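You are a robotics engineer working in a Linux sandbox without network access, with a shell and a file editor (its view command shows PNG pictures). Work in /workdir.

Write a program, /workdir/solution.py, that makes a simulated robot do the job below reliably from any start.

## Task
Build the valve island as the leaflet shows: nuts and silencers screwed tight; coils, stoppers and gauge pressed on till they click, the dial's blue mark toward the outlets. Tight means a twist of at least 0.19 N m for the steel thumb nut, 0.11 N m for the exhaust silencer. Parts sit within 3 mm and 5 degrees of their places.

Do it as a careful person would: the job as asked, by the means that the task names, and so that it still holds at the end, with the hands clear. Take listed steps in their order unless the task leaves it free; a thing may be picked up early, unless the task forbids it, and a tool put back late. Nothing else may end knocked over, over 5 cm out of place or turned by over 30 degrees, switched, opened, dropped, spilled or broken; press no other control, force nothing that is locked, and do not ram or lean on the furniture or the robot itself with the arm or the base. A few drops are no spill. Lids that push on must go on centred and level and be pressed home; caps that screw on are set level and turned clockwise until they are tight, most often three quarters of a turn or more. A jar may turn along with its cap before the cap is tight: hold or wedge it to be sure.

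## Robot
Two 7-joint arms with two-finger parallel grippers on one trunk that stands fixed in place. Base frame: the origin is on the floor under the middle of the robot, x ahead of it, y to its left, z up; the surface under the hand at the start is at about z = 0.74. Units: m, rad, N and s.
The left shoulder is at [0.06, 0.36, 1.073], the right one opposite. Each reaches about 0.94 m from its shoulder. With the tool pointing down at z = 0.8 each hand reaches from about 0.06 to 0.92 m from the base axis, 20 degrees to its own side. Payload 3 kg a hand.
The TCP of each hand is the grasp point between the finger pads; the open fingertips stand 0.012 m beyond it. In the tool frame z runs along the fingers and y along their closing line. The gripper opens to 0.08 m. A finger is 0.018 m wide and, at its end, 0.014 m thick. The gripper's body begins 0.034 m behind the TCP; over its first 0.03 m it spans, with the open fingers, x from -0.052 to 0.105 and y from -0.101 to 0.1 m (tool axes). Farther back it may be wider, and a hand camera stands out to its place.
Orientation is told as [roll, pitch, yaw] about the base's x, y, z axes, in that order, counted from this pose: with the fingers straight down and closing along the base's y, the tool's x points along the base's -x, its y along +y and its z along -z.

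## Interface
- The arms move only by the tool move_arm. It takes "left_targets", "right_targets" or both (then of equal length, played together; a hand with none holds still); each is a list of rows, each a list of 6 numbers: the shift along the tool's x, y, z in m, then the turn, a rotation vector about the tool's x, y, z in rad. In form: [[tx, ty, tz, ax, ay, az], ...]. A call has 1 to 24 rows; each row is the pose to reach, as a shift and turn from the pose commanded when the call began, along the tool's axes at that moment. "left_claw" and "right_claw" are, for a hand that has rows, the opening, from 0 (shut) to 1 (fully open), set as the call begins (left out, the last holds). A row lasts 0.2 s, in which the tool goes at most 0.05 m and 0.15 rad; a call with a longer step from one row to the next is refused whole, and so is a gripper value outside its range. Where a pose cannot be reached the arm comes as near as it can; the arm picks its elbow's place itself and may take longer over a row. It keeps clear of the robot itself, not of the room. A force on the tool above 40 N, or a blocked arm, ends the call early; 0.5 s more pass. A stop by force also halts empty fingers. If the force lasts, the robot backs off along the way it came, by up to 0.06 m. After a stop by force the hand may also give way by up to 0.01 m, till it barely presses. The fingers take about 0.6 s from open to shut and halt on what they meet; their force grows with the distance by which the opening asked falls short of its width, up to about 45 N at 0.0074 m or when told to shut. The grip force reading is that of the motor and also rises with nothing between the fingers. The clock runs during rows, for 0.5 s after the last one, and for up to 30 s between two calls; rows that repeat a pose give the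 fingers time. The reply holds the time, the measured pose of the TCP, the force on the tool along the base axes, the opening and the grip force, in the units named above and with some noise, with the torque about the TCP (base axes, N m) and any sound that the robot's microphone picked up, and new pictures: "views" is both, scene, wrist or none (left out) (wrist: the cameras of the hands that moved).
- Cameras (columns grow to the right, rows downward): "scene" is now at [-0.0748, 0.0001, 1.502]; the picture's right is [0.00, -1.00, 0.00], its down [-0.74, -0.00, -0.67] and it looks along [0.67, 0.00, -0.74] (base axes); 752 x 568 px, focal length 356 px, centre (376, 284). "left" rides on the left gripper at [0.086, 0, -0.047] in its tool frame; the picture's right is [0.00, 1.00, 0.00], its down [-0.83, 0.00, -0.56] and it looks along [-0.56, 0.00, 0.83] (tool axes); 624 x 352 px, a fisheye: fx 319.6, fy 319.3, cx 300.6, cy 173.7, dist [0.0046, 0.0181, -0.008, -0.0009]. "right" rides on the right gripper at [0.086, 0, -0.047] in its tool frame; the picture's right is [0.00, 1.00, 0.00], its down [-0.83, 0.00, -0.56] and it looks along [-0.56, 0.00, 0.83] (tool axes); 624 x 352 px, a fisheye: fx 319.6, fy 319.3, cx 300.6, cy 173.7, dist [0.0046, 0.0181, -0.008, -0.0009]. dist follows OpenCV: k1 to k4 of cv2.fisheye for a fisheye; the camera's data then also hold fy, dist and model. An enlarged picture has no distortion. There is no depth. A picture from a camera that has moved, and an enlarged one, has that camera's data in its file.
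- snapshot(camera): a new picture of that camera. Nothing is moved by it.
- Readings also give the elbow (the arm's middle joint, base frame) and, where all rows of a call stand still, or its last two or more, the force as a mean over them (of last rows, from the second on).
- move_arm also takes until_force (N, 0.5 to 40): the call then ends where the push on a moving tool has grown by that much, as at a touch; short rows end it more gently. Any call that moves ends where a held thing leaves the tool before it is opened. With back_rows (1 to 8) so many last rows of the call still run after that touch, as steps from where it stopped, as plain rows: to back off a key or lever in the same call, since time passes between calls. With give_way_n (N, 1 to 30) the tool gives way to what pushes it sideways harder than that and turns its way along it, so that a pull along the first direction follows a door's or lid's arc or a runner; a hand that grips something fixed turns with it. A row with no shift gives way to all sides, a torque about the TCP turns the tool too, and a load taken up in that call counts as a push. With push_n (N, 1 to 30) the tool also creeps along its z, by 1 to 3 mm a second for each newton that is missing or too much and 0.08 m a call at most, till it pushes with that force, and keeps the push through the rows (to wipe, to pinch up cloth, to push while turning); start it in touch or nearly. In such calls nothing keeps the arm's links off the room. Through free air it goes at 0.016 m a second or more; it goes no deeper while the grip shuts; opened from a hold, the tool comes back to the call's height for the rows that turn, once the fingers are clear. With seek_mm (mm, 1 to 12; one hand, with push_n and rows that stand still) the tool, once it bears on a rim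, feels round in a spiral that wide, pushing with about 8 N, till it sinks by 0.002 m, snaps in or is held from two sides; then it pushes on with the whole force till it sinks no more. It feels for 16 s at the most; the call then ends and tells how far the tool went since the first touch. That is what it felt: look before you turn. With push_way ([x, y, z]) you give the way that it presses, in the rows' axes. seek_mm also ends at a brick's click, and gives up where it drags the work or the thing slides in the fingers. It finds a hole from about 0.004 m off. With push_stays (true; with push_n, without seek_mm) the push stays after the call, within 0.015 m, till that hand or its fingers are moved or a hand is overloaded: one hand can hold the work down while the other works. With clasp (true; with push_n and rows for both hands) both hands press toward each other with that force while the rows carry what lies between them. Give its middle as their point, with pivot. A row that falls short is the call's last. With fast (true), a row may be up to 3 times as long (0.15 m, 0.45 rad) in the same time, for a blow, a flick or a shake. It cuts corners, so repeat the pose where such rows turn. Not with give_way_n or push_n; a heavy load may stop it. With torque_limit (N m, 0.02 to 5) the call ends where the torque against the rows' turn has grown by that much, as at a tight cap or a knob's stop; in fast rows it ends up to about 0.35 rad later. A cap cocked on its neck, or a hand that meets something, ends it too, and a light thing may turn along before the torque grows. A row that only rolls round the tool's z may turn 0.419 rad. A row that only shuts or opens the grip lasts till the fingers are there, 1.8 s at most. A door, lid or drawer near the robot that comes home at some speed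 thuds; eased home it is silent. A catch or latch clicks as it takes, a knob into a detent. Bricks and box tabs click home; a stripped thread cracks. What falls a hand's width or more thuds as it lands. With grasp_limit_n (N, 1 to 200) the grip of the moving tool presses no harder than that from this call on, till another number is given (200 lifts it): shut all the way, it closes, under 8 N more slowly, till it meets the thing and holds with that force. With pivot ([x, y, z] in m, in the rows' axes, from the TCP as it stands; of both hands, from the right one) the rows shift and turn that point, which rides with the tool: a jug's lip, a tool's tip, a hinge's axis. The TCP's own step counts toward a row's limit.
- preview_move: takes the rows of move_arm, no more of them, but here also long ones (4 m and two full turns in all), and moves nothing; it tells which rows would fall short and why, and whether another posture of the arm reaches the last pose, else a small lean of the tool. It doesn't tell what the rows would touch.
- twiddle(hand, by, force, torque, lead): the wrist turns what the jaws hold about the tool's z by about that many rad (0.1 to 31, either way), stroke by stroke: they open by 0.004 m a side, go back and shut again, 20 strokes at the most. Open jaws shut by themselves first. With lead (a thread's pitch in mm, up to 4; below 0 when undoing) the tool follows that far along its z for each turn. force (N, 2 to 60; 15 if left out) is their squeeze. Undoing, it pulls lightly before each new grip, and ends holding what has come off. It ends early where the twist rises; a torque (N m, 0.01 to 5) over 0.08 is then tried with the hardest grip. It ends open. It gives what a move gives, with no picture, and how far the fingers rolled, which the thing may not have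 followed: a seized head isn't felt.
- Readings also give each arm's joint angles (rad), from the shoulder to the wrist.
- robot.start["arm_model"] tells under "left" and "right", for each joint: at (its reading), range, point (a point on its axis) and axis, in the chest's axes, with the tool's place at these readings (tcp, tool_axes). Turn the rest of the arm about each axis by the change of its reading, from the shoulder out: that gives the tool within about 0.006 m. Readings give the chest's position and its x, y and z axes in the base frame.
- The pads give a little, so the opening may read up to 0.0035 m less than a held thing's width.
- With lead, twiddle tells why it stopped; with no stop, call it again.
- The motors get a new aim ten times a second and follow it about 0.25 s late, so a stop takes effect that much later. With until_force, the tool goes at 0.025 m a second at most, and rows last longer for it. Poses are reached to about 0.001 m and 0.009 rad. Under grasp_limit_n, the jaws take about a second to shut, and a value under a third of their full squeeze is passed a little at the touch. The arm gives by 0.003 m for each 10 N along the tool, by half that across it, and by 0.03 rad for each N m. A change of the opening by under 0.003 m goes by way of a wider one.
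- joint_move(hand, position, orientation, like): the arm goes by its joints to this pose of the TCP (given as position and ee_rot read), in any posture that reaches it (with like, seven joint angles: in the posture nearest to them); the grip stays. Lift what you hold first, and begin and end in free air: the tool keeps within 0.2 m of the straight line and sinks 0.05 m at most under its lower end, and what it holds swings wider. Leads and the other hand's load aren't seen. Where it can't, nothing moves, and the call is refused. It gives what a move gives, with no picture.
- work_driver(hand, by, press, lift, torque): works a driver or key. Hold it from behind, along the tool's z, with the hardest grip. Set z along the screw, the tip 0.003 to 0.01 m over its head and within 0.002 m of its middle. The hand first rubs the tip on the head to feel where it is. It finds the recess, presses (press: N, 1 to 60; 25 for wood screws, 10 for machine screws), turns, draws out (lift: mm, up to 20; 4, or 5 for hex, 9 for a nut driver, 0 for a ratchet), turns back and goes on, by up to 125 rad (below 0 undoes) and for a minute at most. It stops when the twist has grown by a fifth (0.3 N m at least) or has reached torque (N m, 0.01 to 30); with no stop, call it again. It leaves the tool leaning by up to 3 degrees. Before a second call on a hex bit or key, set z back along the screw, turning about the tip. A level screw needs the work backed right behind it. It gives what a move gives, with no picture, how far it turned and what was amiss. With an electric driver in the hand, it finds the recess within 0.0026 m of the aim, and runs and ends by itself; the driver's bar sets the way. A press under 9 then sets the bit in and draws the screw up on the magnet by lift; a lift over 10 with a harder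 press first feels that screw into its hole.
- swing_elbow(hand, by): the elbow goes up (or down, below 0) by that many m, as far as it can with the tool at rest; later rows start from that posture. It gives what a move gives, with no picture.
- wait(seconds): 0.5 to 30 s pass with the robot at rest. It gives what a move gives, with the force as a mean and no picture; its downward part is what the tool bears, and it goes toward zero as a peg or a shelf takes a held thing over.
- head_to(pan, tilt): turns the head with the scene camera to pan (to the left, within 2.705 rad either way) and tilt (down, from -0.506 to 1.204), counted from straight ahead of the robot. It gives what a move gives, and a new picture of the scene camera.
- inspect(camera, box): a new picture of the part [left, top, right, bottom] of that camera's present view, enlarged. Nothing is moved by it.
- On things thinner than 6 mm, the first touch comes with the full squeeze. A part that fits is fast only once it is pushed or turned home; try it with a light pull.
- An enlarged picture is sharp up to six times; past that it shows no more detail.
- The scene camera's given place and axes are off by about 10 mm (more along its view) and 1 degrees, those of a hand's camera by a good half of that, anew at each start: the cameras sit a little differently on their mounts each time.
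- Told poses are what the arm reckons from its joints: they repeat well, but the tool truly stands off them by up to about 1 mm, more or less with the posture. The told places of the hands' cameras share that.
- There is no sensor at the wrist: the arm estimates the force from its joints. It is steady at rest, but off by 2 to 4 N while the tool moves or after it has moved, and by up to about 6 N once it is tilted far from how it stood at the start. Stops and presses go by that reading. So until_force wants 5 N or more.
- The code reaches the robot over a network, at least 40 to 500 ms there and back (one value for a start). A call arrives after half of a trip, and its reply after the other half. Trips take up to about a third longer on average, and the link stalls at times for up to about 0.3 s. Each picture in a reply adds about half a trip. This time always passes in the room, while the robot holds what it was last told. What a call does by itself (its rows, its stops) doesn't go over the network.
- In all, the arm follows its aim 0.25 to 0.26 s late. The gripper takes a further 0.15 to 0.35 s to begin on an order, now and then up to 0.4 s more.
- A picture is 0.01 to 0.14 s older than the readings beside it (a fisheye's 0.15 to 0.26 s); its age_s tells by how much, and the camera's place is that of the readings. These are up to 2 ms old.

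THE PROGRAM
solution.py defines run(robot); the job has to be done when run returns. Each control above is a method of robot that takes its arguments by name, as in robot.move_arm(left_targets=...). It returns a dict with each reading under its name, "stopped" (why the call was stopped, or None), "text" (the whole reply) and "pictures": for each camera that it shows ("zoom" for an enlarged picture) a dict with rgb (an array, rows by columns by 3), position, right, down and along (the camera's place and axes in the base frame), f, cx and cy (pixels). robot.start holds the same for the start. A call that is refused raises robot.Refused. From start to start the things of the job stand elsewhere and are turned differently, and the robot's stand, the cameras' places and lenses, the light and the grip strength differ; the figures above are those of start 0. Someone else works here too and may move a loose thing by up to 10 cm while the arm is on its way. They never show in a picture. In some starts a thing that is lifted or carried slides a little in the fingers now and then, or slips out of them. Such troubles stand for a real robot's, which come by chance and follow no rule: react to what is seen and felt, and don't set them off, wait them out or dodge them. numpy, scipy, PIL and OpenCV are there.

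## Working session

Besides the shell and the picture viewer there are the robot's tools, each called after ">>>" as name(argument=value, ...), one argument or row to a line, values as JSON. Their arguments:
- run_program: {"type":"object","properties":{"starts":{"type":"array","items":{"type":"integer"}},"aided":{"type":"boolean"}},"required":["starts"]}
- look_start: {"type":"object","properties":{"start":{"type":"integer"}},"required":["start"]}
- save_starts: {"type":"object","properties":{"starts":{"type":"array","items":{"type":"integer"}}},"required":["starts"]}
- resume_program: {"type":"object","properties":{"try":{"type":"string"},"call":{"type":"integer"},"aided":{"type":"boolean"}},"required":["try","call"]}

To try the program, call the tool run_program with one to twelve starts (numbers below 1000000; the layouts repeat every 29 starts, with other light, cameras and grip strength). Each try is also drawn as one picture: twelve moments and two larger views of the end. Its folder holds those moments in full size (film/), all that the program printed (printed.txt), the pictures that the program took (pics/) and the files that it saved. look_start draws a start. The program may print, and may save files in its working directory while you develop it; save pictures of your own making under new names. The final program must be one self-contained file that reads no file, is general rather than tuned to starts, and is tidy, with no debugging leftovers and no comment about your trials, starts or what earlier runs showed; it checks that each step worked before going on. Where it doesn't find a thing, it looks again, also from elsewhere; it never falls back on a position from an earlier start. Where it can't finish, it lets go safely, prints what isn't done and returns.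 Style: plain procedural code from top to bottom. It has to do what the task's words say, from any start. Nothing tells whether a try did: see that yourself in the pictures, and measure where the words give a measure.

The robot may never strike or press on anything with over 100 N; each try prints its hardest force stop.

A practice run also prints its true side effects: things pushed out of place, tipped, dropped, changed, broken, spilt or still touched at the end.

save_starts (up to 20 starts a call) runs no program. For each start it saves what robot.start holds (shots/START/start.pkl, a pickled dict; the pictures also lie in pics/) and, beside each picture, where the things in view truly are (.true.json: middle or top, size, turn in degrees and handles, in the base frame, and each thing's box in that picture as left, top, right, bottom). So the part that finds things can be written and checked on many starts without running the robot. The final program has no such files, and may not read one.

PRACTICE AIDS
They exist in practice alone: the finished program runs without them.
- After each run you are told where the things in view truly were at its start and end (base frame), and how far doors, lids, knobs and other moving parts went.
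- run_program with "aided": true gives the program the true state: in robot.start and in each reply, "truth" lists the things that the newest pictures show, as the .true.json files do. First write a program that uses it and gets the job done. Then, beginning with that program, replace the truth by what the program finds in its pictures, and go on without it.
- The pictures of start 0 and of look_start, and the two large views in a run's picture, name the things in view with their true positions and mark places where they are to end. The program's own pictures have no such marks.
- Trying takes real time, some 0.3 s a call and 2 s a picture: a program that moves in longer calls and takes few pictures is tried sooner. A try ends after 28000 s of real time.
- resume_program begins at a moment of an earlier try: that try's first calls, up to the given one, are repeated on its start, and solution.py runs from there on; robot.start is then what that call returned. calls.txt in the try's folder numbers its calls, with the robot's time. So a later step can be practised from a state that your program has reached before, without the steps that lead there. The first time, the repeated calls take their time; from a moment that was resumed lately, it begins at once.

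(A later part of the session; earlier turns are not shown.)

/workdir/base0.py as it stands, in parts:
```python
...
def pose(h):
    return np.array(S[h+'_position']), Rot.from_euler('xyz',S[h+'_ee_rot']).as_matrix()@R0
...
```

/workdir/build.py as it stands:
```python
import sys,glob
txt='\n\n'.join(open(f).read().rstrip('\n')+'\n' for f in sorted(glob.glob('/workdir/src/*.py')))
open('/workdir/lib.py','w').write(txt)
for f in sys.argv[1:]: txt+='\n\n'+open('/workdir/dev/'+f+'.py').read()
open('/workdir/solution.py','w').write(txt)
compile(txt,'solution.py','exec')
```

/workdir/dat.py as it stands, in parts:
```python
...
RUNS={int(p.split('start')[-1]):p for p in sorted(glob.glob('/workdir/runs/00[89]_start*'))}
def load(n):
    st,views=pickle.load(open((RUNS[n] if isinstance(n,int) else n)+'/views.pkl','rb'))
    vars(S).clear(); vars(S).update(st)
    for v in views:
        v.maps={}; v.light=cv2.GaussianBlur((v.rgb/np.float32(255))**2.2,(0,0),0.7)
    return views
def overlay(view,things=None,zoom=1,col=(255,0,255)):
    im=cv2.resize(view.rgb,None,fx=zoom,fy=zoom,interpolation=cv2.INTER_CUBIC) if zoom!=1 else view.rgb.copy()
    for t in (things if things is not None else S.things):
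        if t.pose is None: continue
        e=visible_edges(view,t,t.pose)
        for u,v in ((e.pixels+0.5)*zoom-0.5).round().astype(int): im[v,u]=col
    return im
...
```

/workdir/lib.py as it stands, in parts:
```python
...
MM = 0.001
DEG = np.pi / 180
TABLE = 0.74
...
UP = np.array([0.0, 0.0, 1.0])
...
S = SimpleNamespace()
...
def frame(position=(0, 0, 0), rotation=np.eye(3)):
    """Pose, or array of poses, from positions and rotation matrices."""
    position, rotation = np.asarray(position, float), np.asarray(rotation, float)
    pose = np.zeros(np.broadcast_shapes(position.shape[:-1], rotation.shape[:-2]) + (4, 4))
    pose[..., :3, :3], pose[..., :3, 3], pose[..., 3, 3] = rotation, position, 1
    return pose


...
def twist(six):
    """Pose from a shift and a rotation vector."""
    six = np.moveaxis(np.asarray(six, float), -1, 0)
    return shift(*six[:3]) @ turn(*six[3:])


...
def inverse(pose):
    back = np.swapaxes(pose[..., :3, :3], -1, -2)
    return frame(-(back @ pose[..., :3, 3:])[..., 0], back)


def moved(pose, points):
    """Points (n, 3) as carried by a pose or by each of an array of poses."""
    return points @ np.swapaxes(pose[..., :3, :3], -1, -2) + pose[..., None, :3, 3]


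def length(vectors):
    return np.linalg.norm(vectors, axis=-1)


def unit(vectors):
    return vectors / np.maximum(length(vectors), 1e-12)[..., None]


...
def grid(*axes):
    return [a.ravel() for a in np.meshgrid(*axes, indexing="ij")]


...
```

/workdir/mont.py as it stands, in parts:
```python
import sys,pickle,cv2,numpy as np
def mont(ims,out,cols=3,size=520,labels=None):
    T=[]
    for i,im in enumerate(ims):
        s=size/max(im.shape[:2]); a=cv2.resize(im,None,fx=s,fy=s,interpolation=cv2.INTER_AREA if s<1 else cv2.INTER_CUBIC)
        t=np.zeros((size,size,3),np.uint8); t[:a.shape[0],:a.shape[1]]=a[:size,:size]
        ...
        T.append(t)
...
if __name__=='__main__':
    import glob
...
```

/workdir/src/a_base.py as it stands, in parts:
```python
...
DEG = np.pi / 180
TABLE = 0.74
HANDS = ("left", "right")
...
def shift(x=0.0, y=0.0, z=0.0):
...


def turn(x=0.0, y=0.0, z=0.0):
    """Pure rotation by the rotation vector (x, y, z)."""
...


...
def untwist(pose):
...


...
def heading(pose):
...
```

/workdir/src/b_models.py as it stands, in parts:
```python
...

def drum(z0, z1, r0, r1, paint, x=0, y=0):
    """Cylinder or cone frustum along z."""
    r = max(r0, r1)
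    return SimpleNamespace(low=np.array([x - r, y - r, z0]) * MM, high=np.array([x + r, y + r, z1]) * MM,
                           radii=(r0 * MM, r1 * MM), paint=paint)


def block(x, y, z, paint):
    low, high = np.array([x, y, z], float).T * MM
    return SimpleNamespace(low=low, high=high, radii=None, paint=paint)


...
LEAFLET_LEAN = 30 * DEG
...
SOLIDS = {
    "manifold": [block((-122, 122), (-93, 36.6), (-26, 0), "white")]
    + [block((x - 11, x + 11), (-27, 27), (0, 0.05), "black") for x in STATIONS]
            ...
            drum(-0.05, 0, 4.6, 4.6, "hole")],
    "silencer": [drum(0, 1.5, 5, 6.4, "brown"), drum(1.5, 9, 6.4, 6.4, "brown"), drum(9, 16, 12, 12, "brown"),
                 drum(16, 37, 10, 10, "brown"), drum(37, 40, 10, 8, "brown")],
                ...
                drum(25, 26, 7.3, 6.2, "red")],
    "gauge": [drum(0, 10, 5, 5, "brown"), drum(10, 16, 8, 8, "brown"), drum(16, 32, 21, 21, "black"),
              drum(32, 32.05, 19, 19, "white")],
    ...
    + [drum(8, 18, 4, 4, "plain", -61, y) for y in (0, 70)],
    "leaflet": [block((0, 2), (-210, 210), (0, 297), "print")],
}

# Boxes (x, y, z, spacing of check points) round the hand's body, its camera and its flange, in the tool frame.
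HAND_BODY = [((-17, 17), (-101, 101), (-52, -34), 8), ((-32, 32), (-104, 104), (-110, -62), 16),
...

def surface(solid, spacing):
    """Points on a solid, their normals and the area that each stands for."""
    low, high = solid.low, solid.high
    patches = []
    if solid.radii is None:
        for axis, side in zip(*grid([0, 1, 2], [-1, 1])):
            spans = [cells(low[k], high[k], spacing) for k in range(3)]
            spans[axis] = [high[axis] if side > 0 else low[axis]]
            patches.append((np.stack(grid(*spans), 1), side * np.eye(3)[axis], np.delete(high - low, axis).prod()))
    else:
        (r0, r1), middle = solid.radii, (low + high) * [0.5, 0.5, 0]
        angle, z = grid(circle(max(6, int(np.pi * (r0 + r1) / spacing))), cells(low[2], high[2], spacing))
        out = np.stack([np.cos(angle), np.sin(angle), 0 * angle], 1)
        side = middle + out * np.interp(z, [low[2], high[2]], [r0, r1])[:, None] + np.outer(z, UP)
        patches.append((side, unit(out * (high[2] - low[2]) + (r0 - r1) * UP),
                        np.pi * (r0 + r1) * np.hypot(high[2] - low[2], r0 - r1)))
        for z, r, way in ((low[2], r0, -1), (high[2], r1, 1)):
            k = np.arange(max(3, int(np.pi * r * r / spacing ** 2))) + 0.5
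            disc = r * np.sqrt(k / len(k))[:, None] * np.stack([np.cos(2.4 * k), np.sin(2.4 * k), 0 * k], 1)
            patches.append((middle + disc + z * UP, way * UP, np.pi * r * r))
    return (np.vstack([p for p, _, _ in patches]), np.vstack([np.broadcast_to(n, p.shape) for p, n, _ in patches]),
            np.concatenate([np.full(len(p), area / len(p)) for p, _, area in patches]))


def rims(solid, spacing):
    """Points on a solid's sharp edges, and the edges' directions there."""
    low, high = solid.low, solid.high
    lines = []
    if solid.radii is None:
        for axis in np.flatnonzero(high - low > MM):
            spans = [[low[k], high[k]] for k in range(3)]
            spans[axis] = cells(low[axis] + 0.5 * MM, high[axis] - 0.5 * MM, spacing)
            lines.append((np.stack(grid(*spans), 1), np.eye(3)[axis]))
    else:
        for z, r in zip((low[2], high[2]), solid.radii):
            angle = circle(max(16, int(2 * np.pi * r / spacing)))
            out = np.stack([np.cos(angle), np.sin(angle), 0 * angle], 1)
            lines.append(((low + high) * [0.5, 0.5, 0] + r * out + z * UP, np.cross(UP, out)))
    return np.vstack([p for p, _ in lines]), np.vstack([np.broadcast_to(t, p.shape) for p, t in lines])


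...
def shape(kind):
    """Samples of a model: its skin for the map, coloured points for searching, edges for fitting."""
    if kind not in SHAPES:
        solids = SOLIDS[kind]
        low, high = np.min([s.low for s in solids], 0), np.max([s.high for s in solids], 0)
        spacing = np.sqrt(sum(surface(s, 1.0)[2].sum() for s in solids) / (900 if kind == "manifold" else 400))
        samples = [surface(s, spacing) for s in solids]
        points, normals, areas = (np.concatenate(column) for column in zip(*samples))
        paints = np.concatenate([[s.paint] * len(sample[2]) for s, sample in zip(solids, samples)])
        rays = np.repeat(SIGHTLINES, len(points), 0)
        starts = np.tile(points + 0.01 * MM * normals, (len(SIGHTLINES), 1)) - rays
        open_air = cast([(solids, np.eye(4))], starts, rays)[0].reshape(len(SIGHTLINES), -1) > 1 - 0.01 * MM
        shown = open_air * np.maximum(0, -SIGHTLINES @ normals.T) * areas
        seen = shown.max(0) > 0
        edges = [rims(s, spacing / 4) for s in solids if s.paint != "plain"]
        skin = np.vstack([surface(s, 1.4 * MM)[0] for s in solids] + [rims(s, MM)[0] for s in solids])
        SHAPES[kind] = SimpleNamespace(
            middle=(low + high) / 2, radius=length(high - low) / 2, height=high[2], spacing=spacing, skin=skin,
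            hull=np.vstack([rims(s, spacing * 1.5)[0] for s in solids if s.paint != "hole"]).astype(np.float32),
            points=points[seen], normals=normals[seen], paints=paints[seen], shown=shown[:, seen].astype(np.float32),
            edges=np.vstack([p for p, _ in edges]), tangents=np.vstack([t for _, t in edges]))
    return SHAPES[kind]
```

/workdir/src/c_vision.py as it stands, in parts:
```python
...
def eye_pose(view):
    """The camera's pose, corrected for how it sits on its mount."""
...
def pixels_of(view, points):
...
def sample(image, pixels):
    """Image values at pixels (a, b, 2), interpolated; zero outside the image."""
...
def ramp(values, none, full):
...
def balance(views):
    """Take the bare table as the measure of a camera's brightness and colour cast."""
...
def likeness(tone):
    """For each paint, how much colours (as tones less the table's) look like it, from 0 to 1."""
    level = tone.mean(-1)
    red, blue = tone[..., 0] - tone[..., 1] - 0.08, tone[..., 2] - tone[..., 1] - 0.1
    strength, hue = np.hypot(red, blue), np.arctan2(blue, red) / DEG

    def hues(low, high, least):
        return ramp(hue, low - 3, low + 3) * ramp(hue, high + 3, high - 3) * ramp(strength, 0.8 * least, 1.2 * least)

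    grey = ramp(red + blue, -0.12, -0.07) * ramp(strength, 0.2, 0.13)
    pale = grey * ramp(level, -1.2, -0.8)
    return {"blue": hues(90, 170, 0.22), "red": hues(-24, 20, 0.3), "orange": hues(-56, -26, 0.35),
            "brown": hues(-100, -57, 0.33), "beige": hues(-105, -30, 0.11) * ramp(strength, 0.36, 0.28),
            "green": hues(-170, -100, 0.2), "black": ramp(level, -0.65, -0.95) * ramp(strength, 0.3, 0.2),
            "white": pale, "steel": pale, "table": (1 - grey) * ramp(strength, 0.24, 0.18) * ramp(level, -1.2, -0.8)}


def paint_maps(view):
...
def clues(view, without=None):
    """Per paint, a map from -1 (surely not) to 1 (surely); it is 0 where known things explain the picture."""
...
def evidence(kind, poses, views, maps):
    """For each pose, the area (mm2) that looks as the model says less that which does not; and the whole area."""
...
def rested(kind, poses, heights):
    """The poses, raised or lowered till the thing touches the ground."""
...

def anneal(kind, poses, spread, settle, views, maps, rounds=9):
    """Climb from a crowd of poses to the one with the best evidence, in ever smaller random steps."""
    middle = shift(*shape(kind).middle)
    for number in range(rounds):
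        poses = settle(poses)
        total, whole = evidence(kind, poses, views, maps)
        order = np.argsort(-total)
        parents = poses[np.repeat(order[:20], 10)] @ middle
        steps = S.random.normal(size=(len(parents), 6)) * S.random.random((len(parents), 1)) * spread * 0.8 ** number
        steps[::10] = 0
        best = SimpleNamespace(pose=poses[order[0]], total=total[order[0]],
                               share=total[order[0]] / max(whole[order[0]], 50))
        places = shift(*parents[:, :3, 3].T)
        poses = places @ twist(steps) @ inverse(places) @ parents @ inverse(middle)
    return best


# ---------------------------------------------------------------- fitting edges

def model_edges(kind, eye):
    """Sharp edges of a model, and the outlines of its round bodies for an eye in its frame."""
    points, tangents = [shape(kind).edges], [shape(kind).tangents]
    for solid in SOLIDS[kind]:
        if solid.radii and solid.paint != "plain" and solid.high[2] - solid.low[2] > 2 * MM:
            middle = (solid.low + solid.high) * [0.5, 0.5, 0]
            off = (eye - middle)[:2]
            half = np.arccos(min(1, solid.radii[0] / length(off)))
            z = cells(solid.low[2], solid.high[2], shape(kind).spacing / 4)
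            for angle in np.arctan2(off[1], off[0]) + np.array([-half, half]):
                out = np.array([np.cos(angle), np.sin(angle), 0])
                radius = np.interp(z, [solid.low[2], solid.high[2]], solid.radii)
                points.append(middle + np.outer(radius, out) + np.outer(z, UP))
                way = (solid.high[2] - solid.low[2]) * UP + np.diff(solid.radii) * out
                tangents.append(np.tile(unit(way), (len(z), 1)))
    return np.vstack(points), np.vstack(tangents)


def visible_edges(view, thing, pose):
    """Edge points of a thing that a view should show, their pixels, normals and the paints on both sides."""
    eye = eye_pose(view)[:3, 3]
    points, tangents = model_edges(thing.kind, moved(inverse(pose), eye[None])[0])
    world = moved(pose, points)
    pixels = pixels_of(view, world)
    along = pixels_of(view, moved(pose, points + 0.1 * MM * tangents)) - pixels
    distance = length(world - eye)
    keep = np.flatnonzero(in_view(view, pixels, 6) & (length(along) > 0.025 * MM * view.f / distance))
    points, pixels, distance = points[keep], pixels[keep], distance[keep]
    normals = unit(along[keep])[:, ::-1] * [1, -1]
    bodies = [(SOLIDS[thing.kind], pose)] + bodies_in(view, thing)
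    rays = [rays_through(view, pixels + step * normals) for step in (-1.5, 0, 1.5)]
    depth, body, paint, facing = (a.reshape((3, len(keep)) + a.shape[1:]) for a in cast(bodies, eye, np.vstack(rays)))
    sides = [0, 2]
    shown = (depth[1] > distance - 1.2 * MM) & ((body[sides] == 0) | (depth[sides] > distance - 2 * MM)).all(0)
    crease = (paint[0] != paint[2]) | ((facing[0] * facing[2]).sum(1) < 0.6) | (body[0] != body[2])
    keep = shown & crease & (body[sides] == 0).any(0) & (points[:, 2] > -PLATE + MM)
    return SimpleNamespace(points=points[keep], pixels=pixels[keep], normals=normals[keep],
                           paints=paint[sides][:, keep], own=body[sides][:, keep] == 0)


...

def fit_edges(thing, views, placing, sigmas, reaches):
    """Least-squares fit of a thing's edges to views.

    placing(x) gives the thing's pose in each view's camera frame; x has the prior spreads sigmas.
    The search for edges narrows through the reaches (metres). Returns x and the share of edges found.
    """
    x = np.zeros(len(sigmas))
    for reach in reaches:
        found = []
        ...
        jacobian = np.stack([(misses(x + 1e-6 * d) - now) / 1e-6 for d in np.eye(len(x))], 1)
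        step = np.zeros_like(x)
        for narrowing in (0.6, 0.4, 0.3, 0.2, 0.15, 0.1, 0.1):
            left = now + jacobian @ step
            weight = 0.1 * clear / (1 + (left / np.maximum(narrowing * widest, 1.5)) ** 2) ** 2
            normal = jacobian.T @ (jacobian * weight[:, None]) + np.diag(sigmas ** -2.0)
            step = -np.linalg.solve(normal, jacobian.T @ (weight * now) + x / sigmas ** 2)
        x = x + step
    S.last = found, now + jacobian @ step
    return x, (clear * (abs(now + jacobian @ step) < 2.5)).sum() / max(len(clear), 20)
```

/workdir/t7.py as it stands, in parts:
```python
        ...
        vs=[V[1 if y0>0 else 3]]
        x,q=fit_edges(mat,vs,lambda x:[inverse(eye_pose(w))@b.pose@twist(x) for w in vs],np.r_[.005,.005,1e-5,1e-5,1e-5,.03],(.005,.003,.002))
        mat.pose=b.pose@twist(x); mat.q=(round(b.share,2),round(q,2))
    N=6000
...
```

View /workdir/v/m.png

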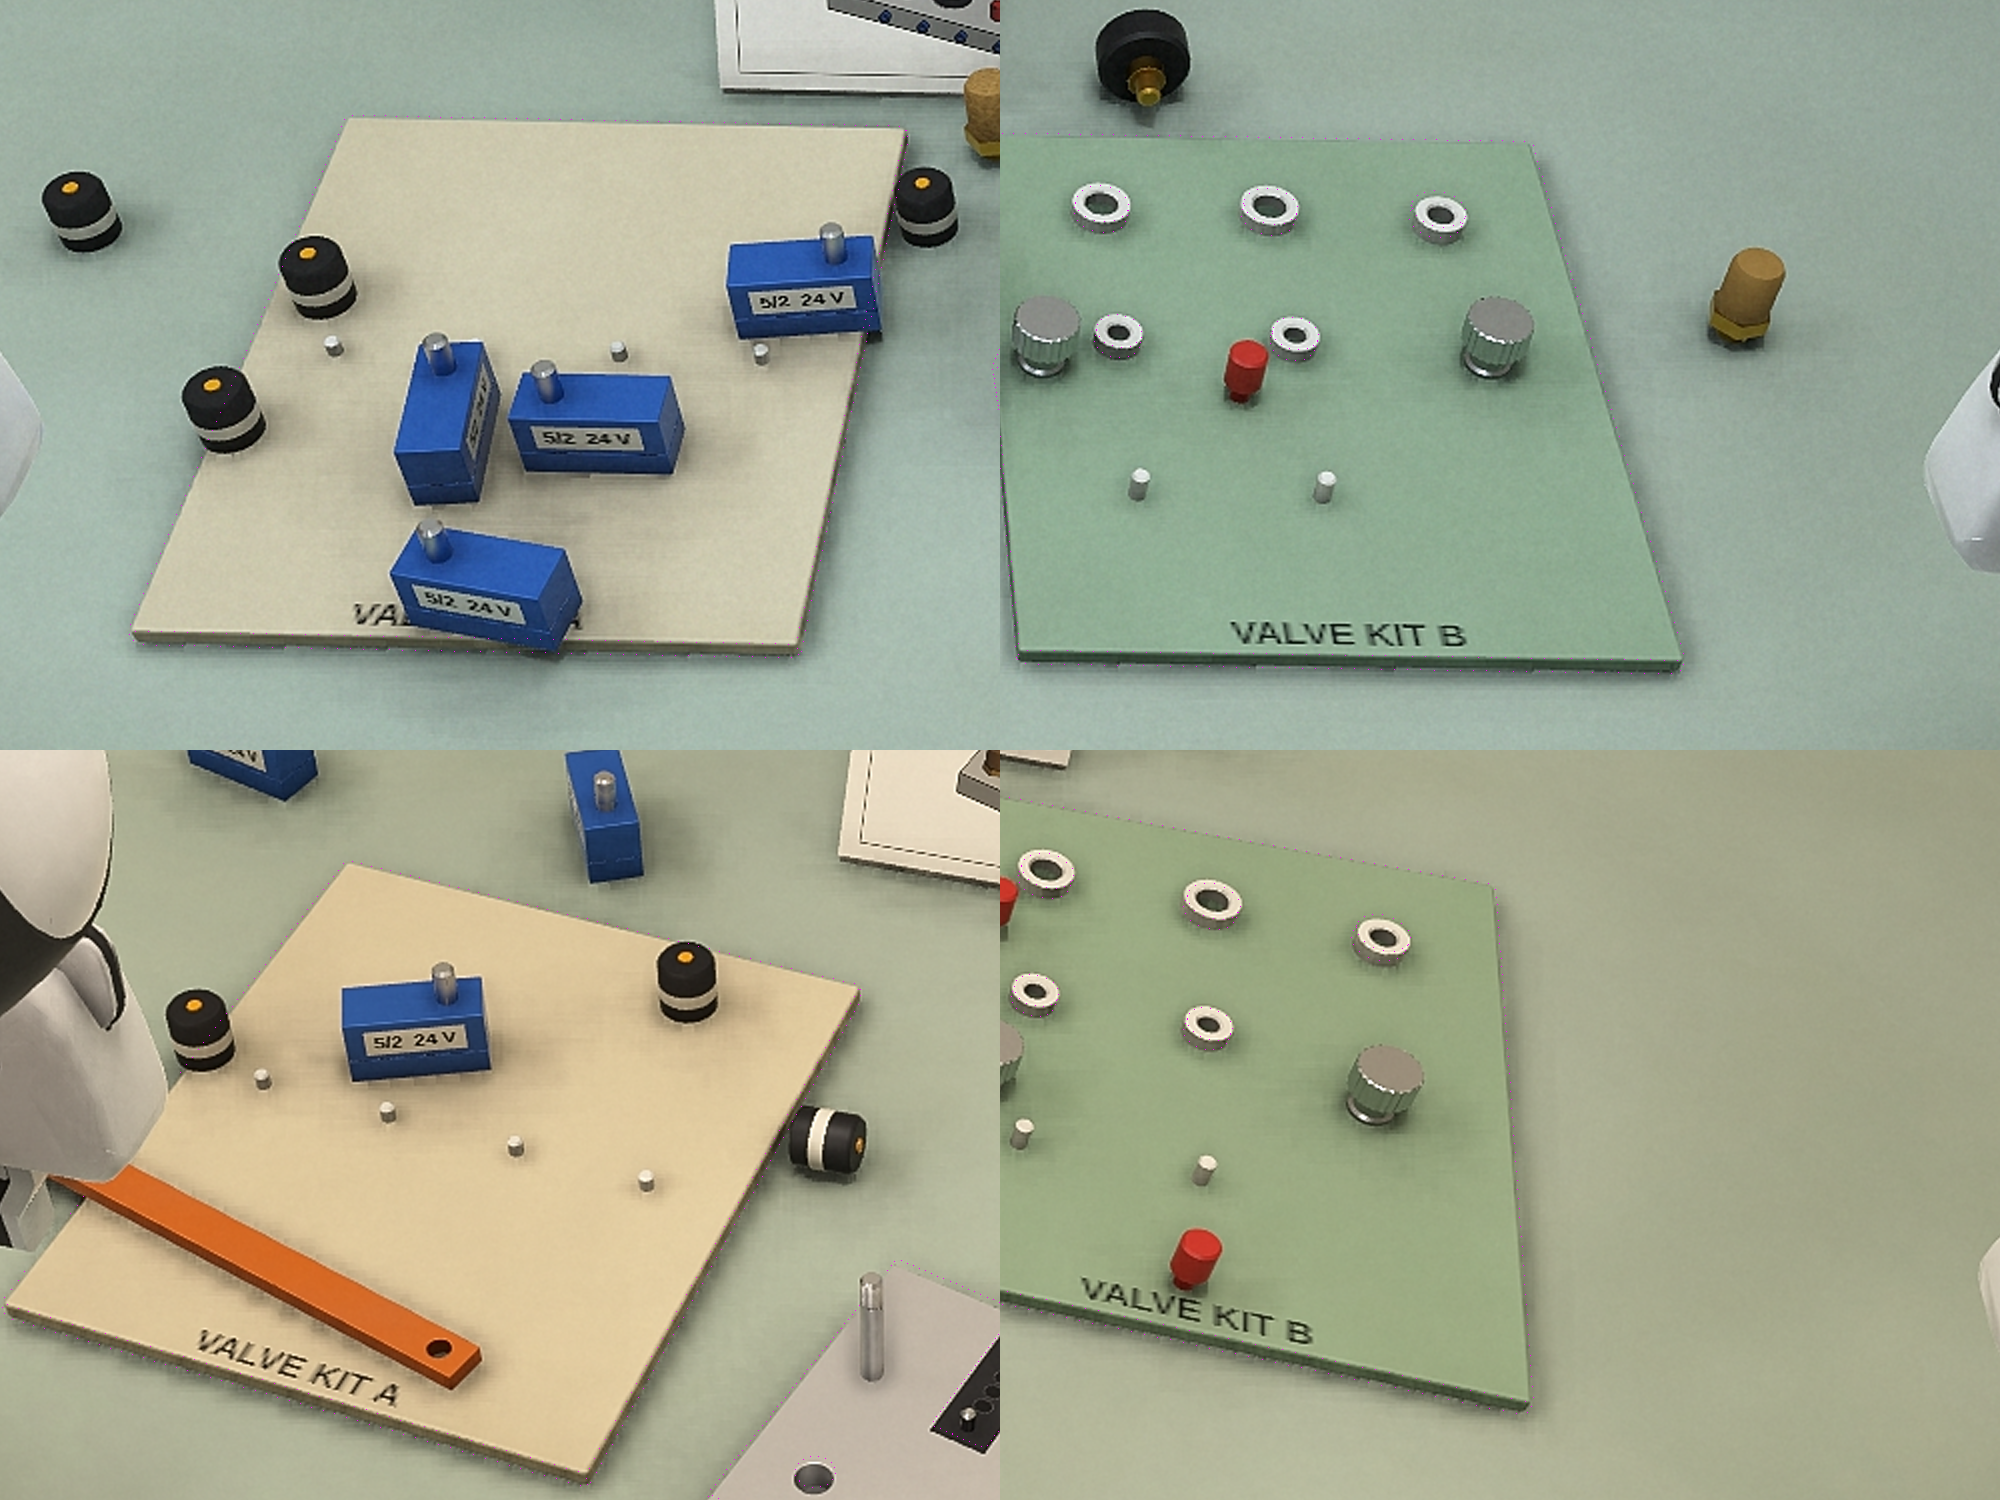

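```bash
cd /workdir && python3 - <<'E'
p='/workdir/src/b_models.py'; s=open(p).read()
s=s.replace('''def drum(z0, z1, r0, r1, paint, x=0, y=0):
    """Cylinder or cone frustum along z."""''','''def drum(z0, z1, r0, r1, paint, x=0, y=0, exact=True):
    """Cylinder or cone frustum along z. Only exact solids lend their edges to a fit."""''')
s=s.replace("radii=(r0 * MM, r1 * MM), paint=paint)","radii=(r0 * MM, r1 * MM), paint=paint, exact=exact and paint != \"plain\")")
s=s.replace("radii=None, paint=paint)","radii=None, paint=paint, exact=paint != \"plain\")")
s=s.replace('drum(9, 16, 12, 12, "brown")','drum(9, 16, 12, 12, "brown", exact=False)').replace('drum(10, 16, 8, 8, "brown")','drum(10, 16, 8, 8, "brown", exact=False)')
s=s.replace('for s in solids if s.paint != "plain"]','for s in solids if s.exact]')
old=s[s.index("def surface("):s.index("def rims(")]
s=s.replace(old,'''def scatter(area, spacing):
    """Two columns of numbers in 0..1 that spread points evenly over an area."""
    k = np.arange(max(3, int(area / spacing ** 2))) + 0.5
    return k / len(k), k * 0.618034 % 1


def surface(solid, spacing):
    """Points on a solid, their normals and the area that each stands for."""
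    low, high = solid.low, solid.high
    patches = []
    if solid.radii is None:
        for axis, side in zip(*grid([0, 1, 2], [0, 1])):
            area = np.delete(high - low, axis).prod()
            shares = np.insert(np.stack(scatter(area, spacing), 1), axis, side, 1)
            patches.append((low + shares * (high - low), (2 * side - 1) * np.eye(3)[axis], area))
    else:
        (r0, r1), rise, middle = solid.radii, high[2] - low[2], (low + high) * [0.5, 0.5, 0]
        for radii, heights, outward, upward, area in (
                ((r0, r1), (low[2], high[2]), rise, r0 - r1, np.pi * (r0 + r1) * np.hypot(rise, r0 - r1)),
                ((0, r0), (low[2], low[2]), 0, -1, np.pi * r0 ** 2),
                ((0, r1), (high[2], high[2]), 0, 1, np.pi * r1 ** 2)):
            share, around = scatter(area, spacing)
            out = np.stack([np.cos(2 * np.pi * around), np.sin(2 * np.pi * around), 0 * around], 1)
            radius = np.sqrt(np.interp(share, [0, 1], np.square(radii)))
            points = middle + out * radius[:, None] + np.outer(np.interp(share, [0, 1], heights), UP)
            patches.append((points, unit(outward * out + upward * UP), area))
    return (np.vstack([p for p, _, _ in patches]), np.vstack([np.broadcast_to(n, p.shape) for p, n, _ in patches]),
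            np.concatenate([np.full(len(p), area / len(p)) for p, _, area in patches]))


''')
s=s.replace('''spacing = np.sqrt(sum(surface(s, 1.0)[2].sum() for s in solids) / (900 if kind == "manifold" else 400))''',
 '''spacing = min(np.sqrt(sum(surface(s, 1.0)[2].sum() for s in solids) / 500), 8 * MM)''')
s=s.replace("surface(s, 1.4 * MM)[0]","surface(s, 1.1 * MM)[0]")
s=s.replace('''[block((-122, 122), (-93, 36.6), (-26, 0), "white")]''','''[block((-122, 122), (-93, 36.6), (-0.5, 0), "white"),
                 block((-121.9, 121.9), (-92.9, 36.5), (-26, -0.5), "plain")]''')
s=s.replace("edges = [rims(s, spacing / 4)","edges = [rims(s, spacing / 2.5)")
open(p,'w').write(s)

p='/workdir/src/c_vision.py'; s=open(p).read()
s=s.replace('solid.paint != "plain" and','solid.exact and').replace("shape(kind).spacing / 4","shape(kind).spacing / 2.5")
old=s[s.index("    sides = [0, 2]"):s.index("def fit_edges(")]
s=s.replace(old,'''    depth = np.minimum(depth, (TABLE - eye[2]) / np.minimum(rays[1][:, 2], -1e-6) + MM * (body == 0))
    own = body[::2] == 0
    in_front = (depth[1] > distance - 1.2 * MM) & (own | (depth[::2] > distance + 2 * MM)).all(0)
    crease = (paint[0] != paint[2]) | ((facing[0] * facing[2]).sum(1) < 0.6) | (own[0] != own[1])
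    keep = in_front & crease & own.any(0)
    return SimpleNamespace(points=points[keep], pixels=pixels[keep], normals=normals[keep],
                           paints=np.where(body < 0, "table", paint)[::2, keep])


def measure_edges(view, edges, reach):
    """Shift of each edge point, along its normal, to the best step in colour, and how clear that step is."""
    steps = np.arange(-2 * reach - 6, 2 * reach + 7) / 2
    across = edges.pixels[:, None] + steps[:, None] * edges.normals[:, None]
    along = (edges.normals[:, ::-1] * [1, -1])[:, None]
    colours = sum(sample(view.light, across + k * along) for k in (-1, 0, 1)) / 3
    level = (colours[:, 2:-8] + colours[:, 8:-2]).mean(2) / 2 + 0.03
    change = colours[:, 6:-4] - colours[:, 4:-6]
    usual = unit(colours.mean(1, keepdims=True) + 0.01)
    shading = (change * usual).sum(2)
    slope = np.hypot(shading, 3 * length(change - shading[..., None] * usual))
    fitting = np.zeros_like(slope)
    for paint, alike in likeness(np.log(colours + 0.004) / 2.2 - S.white[view.camera]).items():
        expected = (edges.paints[1] == paint) * 1.0 - (edges.paints[0] == paint)
        fitting += expected[:, None] * (alike[:, 10:] - alike[:, :-10]) / 2
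    peaks = np.pad((slope[:, 1:-1] >= slope[:, :-2]) & (slope[:, 1:-1] > slope[:, 2:]), ((0, 0), (1, 1)))
    worth = peaks * np.sqrt(slope / level) * np.exp(2 * fitting - 0.7 * (steps[5:-5] / reach) ** 2)
    rows, best = np.arange(len(slope)), np.argmax(worth[:, 1:-1], 1) + 1
    before, top, after = (slope[rows, best + k] for k in (-1, 0, 1))
    offset = steps[5 + best] + peaks[rows, best] * (before - after) / np.minimum(before - 2 * top + after, -1e-9) / 4
    return offset, (peaks * ramp(slope / level, 0.04, 0.2) * ramp(fitting, -0.6, 0.25))[rows, best]


''')
s=s.replace("    S.last = found, now + jacobian @ step\n","    S.last = found, now + jacobian @ step  # DEV\n")
s+='''

def refine(thing, views, sigmas, reaches, axes=np.eye(4)):
    """Fit a thing's pose to its edges. The spreads (mm, degrees) count about its middle, along the given axes."""
    pivot = frame(moved(thing.pose, shape(thing.kind).middle[None])[0], axes[:3, :3])
    eyes, rest = [inverse(eye_pose(view)) @ pivot for view in views], inverse(pivot) @ thing.pose
    sigmas = np.maximum(sigmas, 1e-3) * np.repeat([MM, DEG], 3)
    x, found = fit_edges(thing, views, lambda x: eyes @ twist(x) @ rest, sigmas, np.array(reaches) * MM)
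    thing.pose = pivot @ twist(x) @ rest
    return found
'''
open(p,'w').write(s)
p='/workdir/dat.py'; s=open(p).read()
s=s.replace("im[v,u]=col","im[v:v+dot,u:u+dot]=col").replace("col=(255,0,255))","col=(255,0,255),dot=1)")
open(p,'w').write(s)
s=open('t7.py').read()
s=s.replace("""        x,q=fit_edges(mat,vs,lambda x:[inverse(eye_pose(w))@b.pose@twist(x) for w in vs],np.r_[.005,.005,1e-5,1e-5,1e-5,.03],(.005,.003,.002))
        mat.pose=b.pose@twist(x);""","""        mat.pose=b.pose; q=refine(mat,vs,(5,5,0,0,0,3),(8,5,3,2));""").replace("zoom=2)","zoom=2,dot=2)").replace("(0,3)","(2,13)")
open('t7.py','w').write(s)
s=open('build.py').read()
s=s.replace("for f in sys.argv[1:]:","if len(sys.argv)==1: txt=''.join(l for l in txt.splitlines(True) if '# DEV' not in l)\nfor f in sys.argv[1:]:")
open('build.py','w').write(s)
E
python3 build.py; python3 t7.py | sed 's/array//g;s/np.float64//g;s/np.float32//g'
```

```text
0 [([668., 336.]), ([ 671., -235.])] [ -2.99 570.94] [(-0.6), (-0.1)] [((0.53), (0.45)), ((0.81), (0.6))] man [ 1.07 -0.87] -0.6 0.85 3.1
1 [([653., 268.]), ([ 673., -285.])] [-20.06 552.85] [(2.5), (-0.1)] [((0.65), (0.52)), ((0.87), (0.56))] man [ 0.24 -0.04] -1.4 0.85 1.6
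2 [([722., 234.]), ([ 720., -335.])] [  1.85 568.49] [(-0.3), (-0.4)] [((0.72), (0.52)), ((0.81), (0.49))] man [ 0.19 -0.83] -6.7 0.73 1.6
3 [([643., 391.]), ([ 671., -191.])] [-27.7  581.83] [(-6.1), (-1.5)] [((0.7), (0.41)), ((0.79), (0.57))] man [ 0.2  -1.54] 4.5 0.82 1.6
4 [([672., 287.]), ([ 667., -283.])] [  4.92 569.66] [(-0.1), (-0.8)] [((0.72), (0.7)), ((0.79), (0.45))] man [-0.52  1.54] 0.4 0.87 1.6
5 [([670., 368.]), ([ 657., -172.])] [ 13.06 540.27] [(-0.9), (1.9)] [((0.74), (0.51)), ((0.72), (0.63))] man [0.05 0.63] 0.1 0.88 1.4
7 [([672., 184.]), ([ 670., -386.])] [  2.24 569.64] [(-0.2), (-0.2)] [((0.79), (0.78)), ((0.76), (0.62))] man [ 0.2  -0.13] -0.3 0.89 1.4
10 [([721., 236.]), ([ 723., -334.])] [ -2.14 569.6 ] [(0.2), (-0.0)] [((0.75), (0.42)), ((0.71), (0.58))] man [ 0.09 -1.  ] -0.5 0.87 1.7
12 [([726., 388.]), ([ 728., -193.])] [ -1.8  581.14] [(-1.1), (1.6)] [((0.69), (0.42)), ((0.78), (0.57))] man [-0.37 -1.2 ] 1.8 0.83 1.8
13 [([672., 334.]), ([ 661., -243.])] [ 10.81 577.33] [(-0.1), (-6.6)] [((0.74), (0.44)), ((0.72), (0.59))] man [ 0.84 -0.25] -0.3 0.87 1.7
16 [([670., 285.]), ([ 672., -283.])] [ -1.96 568.63] [(-0.1), (-0.1)] [((0.6), (0.5)), ((0.84), (0.53))] man [-1.31  0.5 ] -2.5 0.81 1.6
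```

View /workdir/v/m.png

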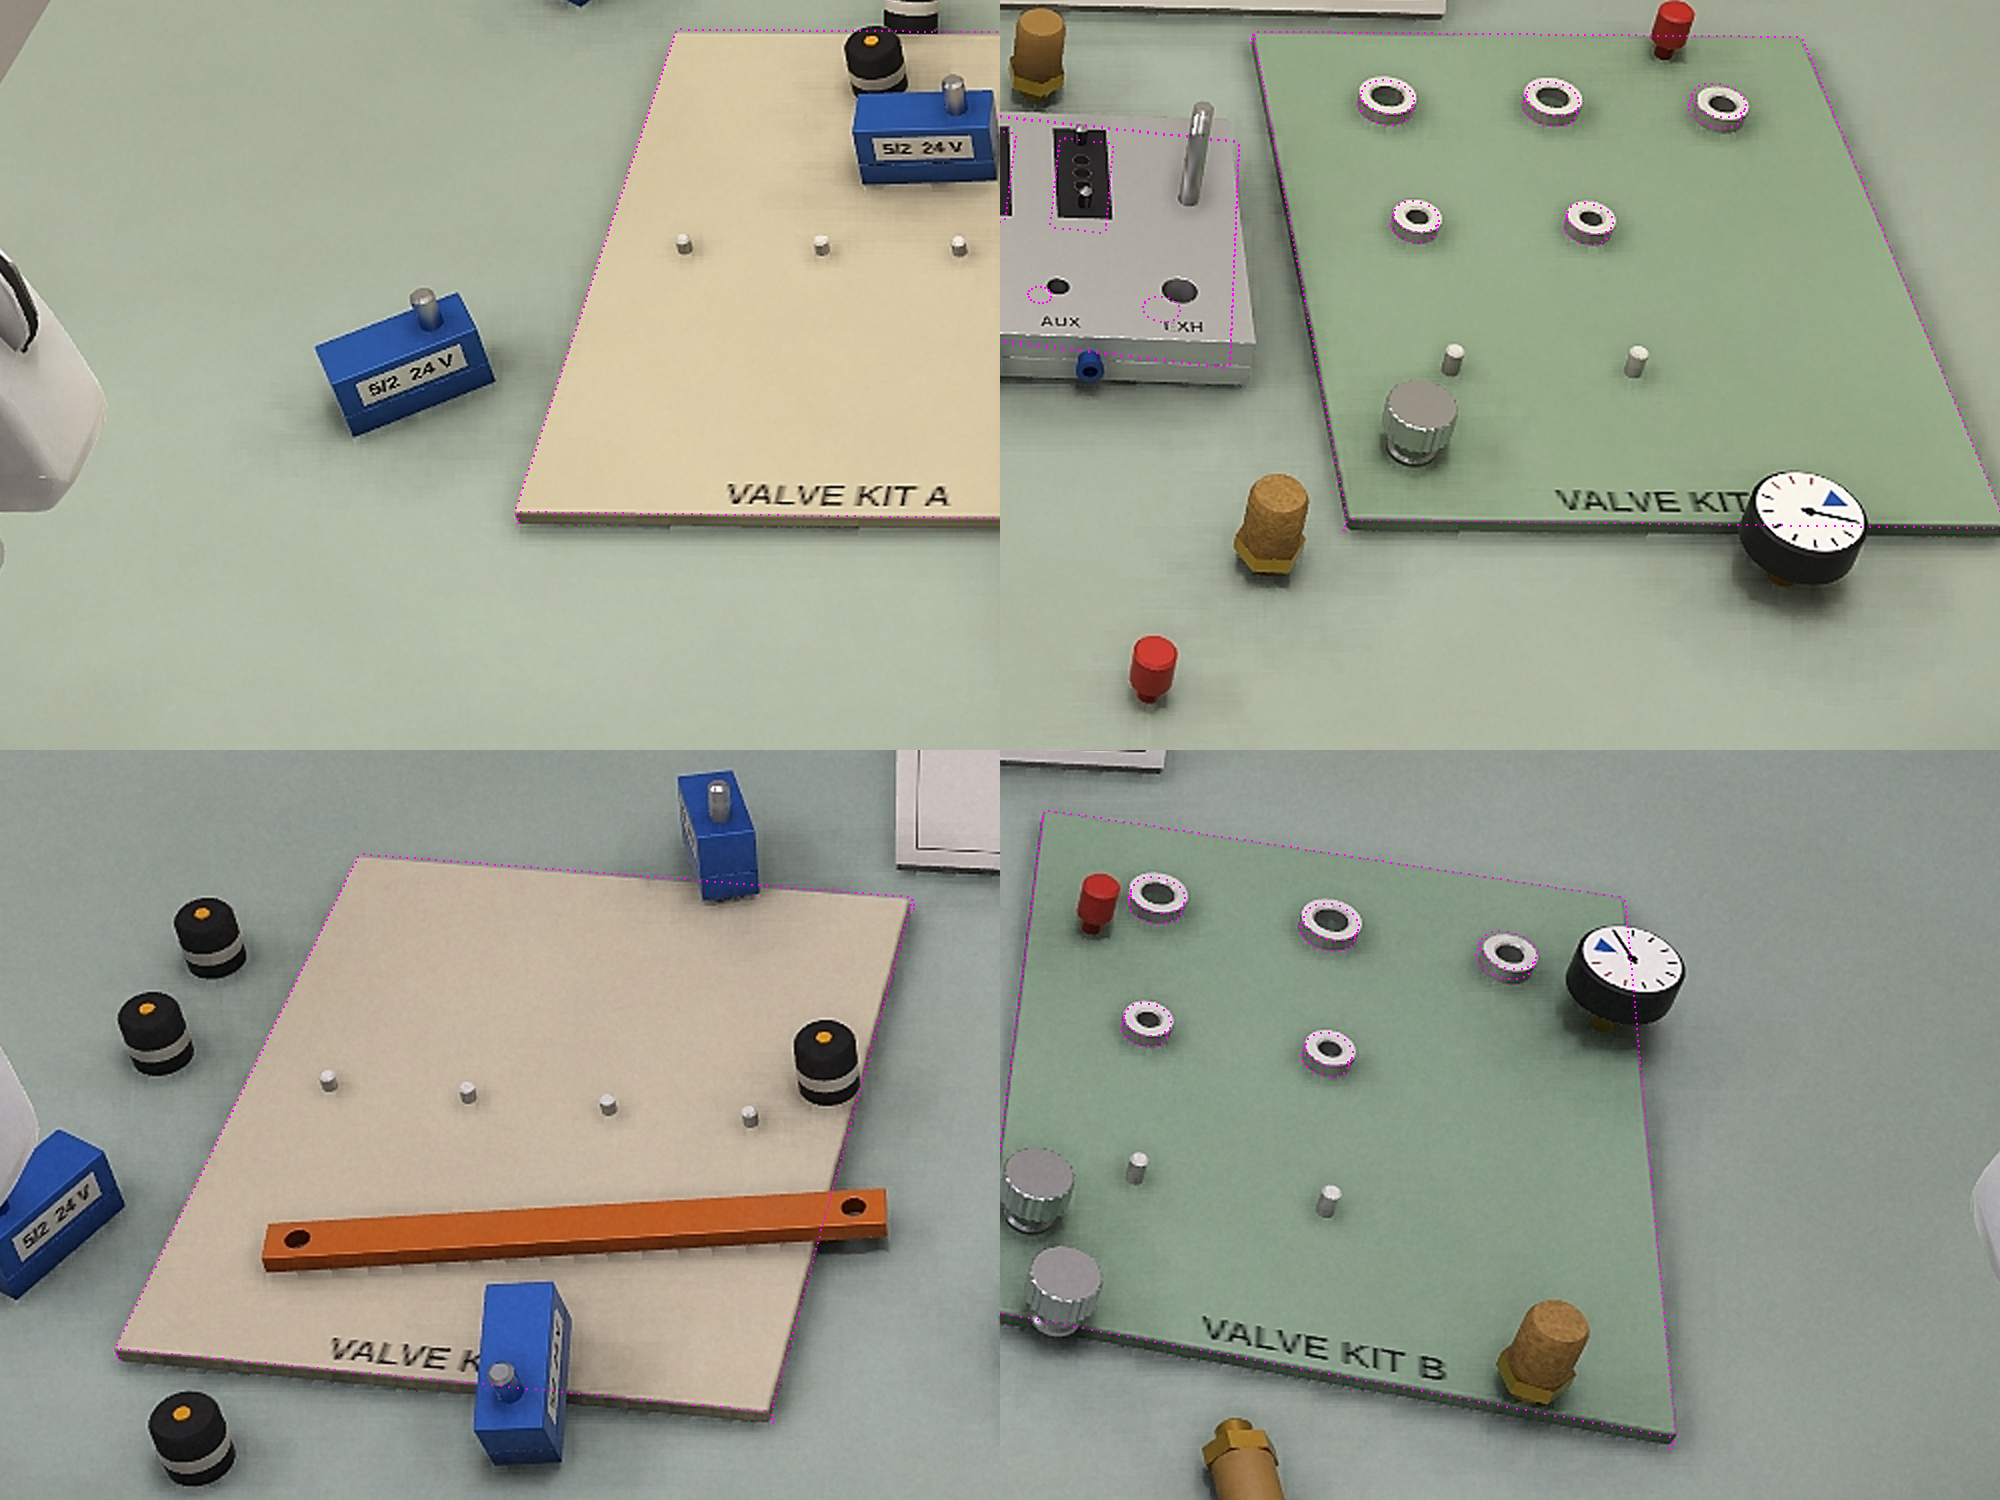

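```bash
cd /workdir && python3 - <<'E'
p='/workdir/src/c_vision.py'; s=open(p).read()
old=s[s.index("def anneal("):s.index("# ---------------------------------------------------------------- fitting edges")]
s=s.replace(old,'''def climb(kind, poses, spread, views, maps, heights=None, rounds=12):
    """From a crowd of poses, climb in random steps (mm, degrees) to the pose with the best evidence."""
    middle = shift(*shape(kind).middle)
    for _ in range(rounds):
        poses = poses if heights is None else rested(kind, poses, heights)
        total, whole = evidence(kind, poses, views, maps)
        order = np.argsort(-total)
        best = SimpleNamespace(pose=poses[order[0]], total=total[order[0]],
                               share=total[order[0]] / max(whole[order[0]], 50))
        parents = poses[np.repeat(order[:15], 10)] @ middle
        steps = S.random.normal(size=(150, 6)) * (S.random.random((150, 6)) < 0.6) * 0.08 ** S.random.random((150, 1))
        steps[:50:10] = 0
        places = shift(*parents[:, :3, 3].T)
        poses = places @ twist(steps * spread * MM_DEG) @ inverse(places) @ parents @ inverse(middle)
    return best


''')
s=s.replace("np.repeat([MM, DEG], 3)","MM_DEG")
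s=s.replace('''"white": pale, "steel": pale, "table"''','''"white": pale, "steel": pale, "tinted": 1 - grey,
            "table"''')
open(p,'w').write(s)
p='/workdir/src/a_base.py'; s=open(p).read()
s=s.replace("TABLE = 0.74","MM_DEG = np.repeat([MM, DEG], 3)\nTABLE = 0.74")
open(p,'w').write(s)
p='/workdir/src/b_models.py'; s=open(p).read()
s=s.replace('''(0, 297), "print")],
''','''(0, 297), "print")],
    "leaflet foot": [block((0, 0.1), (-210, 210), (0, 70), "white"), block((0, 0.1), (-235, 235), (-25, 0), "tinted")]
    + [block((0, 0.1), y, (0, 70), "tinted") for y in ((-235, -210), (210, 235))],
''')
open(p,'w').write(s)
E
python3 build.py; cat > t7.py <<'E'
from dat import *
import time
from mont import mont
C=pickle.load(open('cal1.pkl','rb'))
ims=[]
for n in sorted(RUNS):
    V=load(n); S.leaflet.pose=None; P0=S.manifold.pose; S.manifold.pose=None
    S.mount['scene']=C[n]['scene']
    t0=time.time()
    balance(V[:4]); v=V[0]; maps=[clues(v)]
    R=S.random
    for mat,y0 in zip(S.mats,(.3,-.3)):
        N=400
        b=climb(mat.kind,shift(R.uniform(.5,.9,N),R.uniform(y0-.2,y0+.2,N),TABLE),(25,25,0,0,0,6),[v],maps)
        mat.pose=b.pose; q=refine(mat,[V[1 if y0>0 else 3]],(5,5,0,0,0,3),(6,4,2))
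    N=6000
    b=climb('manifold',shift(R.uniform(.38,.85,N),R.uniform(-.25,.3,N),.766)@turn(z=R.uniform(0,7,N)),(25,25,0,0,0,20),[v],maps,rounds=20)
    e=untwist(inverse(P0)@b.pose)
    S.manifold.pose=b.pose
    N=1000
    l=climb('leaflet foot',shift(R.uniform(.7,1,N),R.uniform(-.25,.25,N),TABLE)@turn(y=LEAFLET_LEAN),(15,15,0,0,0,3),[v],[clues(v)],rounds=15)
    S.leaflet.pose=l.pose
    mid=(S.mats[0].pose[:3,3]+S.mats[1].pose[:3,3])/2
    T=paint_maps(v)['tinted']
    xs=np.arange(.9,1.3,.002); ys=np.arange(-.5,-1,-.002)
    back=[xs[np.argmax(sample(T,pixels_of(v,np.c_[xs,0*xs+mid[1]+y,0*xs+TABLE])[None]/2)[0]<.5)] for y in (.4,-.4)]
    right=ys[np.argmax(sample(T,pixels_of(v,np.c_[0*ys+mid[0]+.3,ys,0*ys+TABLE])[None]/2)[0]<.5)]
    print(n,'man',e[:2]*1e3,round(e[5]/DEG,1),round(b.share,2),'leaf',(l.pose[:2,3]-mid[:2])*1e3,round(heading(l.pose)/DEG,1),round(l.share,2),'walls',(np.array(back)-mid[0])*1e3,round((right-mid[1])*1e3),round(time.time()-t0,1))
    ims+=[overlay(v,dot=2)[20:420,100:650]]
cv2.imwrite('v/m.png',np.vstack([np.hstack(ims[k:k+3]) for k in (0,3,6)])[...,::-1])
E
python3 t7.py | sed 's/array//g;s/np.float64//g;s/np.float32//g'
```

```text
0 man [ 0.92 -0.82] -0.5 0.85 leaf [168.92  41.03] -1.1 0.69 walls [586.37 230.37] -707 3.5
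1 man [-0.01  0.38] -1.6 0.85 leaf [199.36 -16.99] 0.5 0.54 walls [547.24 237.24] -628 2.1
2 man [-0.07 -0.19] -6.8 0.73 leaf [167.51 -44.17] -1.8 0.79 walls [464.7 240.7] -608 1.8
3 man [-0.71 -0.93] 4.6 0.82 leaf [197.68 -20.94] -1.4 0.8 walls [401. 489.] -676 1.9
4 man [-0.44  1.52] 0.3 0.87 leaf [181.36  90.45] -1.0 0.81 walls [458.3 510.3] -608 1.9
5 man [0.27 0.63] 0.1 0.88 leaf [190.44  10.45] 1.6 0.82 walls [380. 388.] -702 1.8
7 man [-0.17  0.16] -0.5 0.88 leaf [168.13  -8.9 ] -1.4 0.8 walls [456.44 548.44] -598 2.0
10 man [ 0.2  -1.16] 0.0 0.87 leaf [181.69 -12.23] 1.3 0.82 walls [518.3 178.3] -663 1.9
12 man [-1.93 -2.32] 1.8 0.82 leaf [181.16  -9.08] -0.9 0.66 walls [175.26 173.26] -698 2.0
13 man [ 1.   -0.41] -0.6 0.87 leaf [180.55 -29.3 ] 2.4 0.8 walls [387.51 387.51] -665 2.0
16 man [-1.38  0.37] -2.6 0.81 leaf [179.72  -0.36] -0.1 0.53 walls [228.77 228.77] -649 1.9
```

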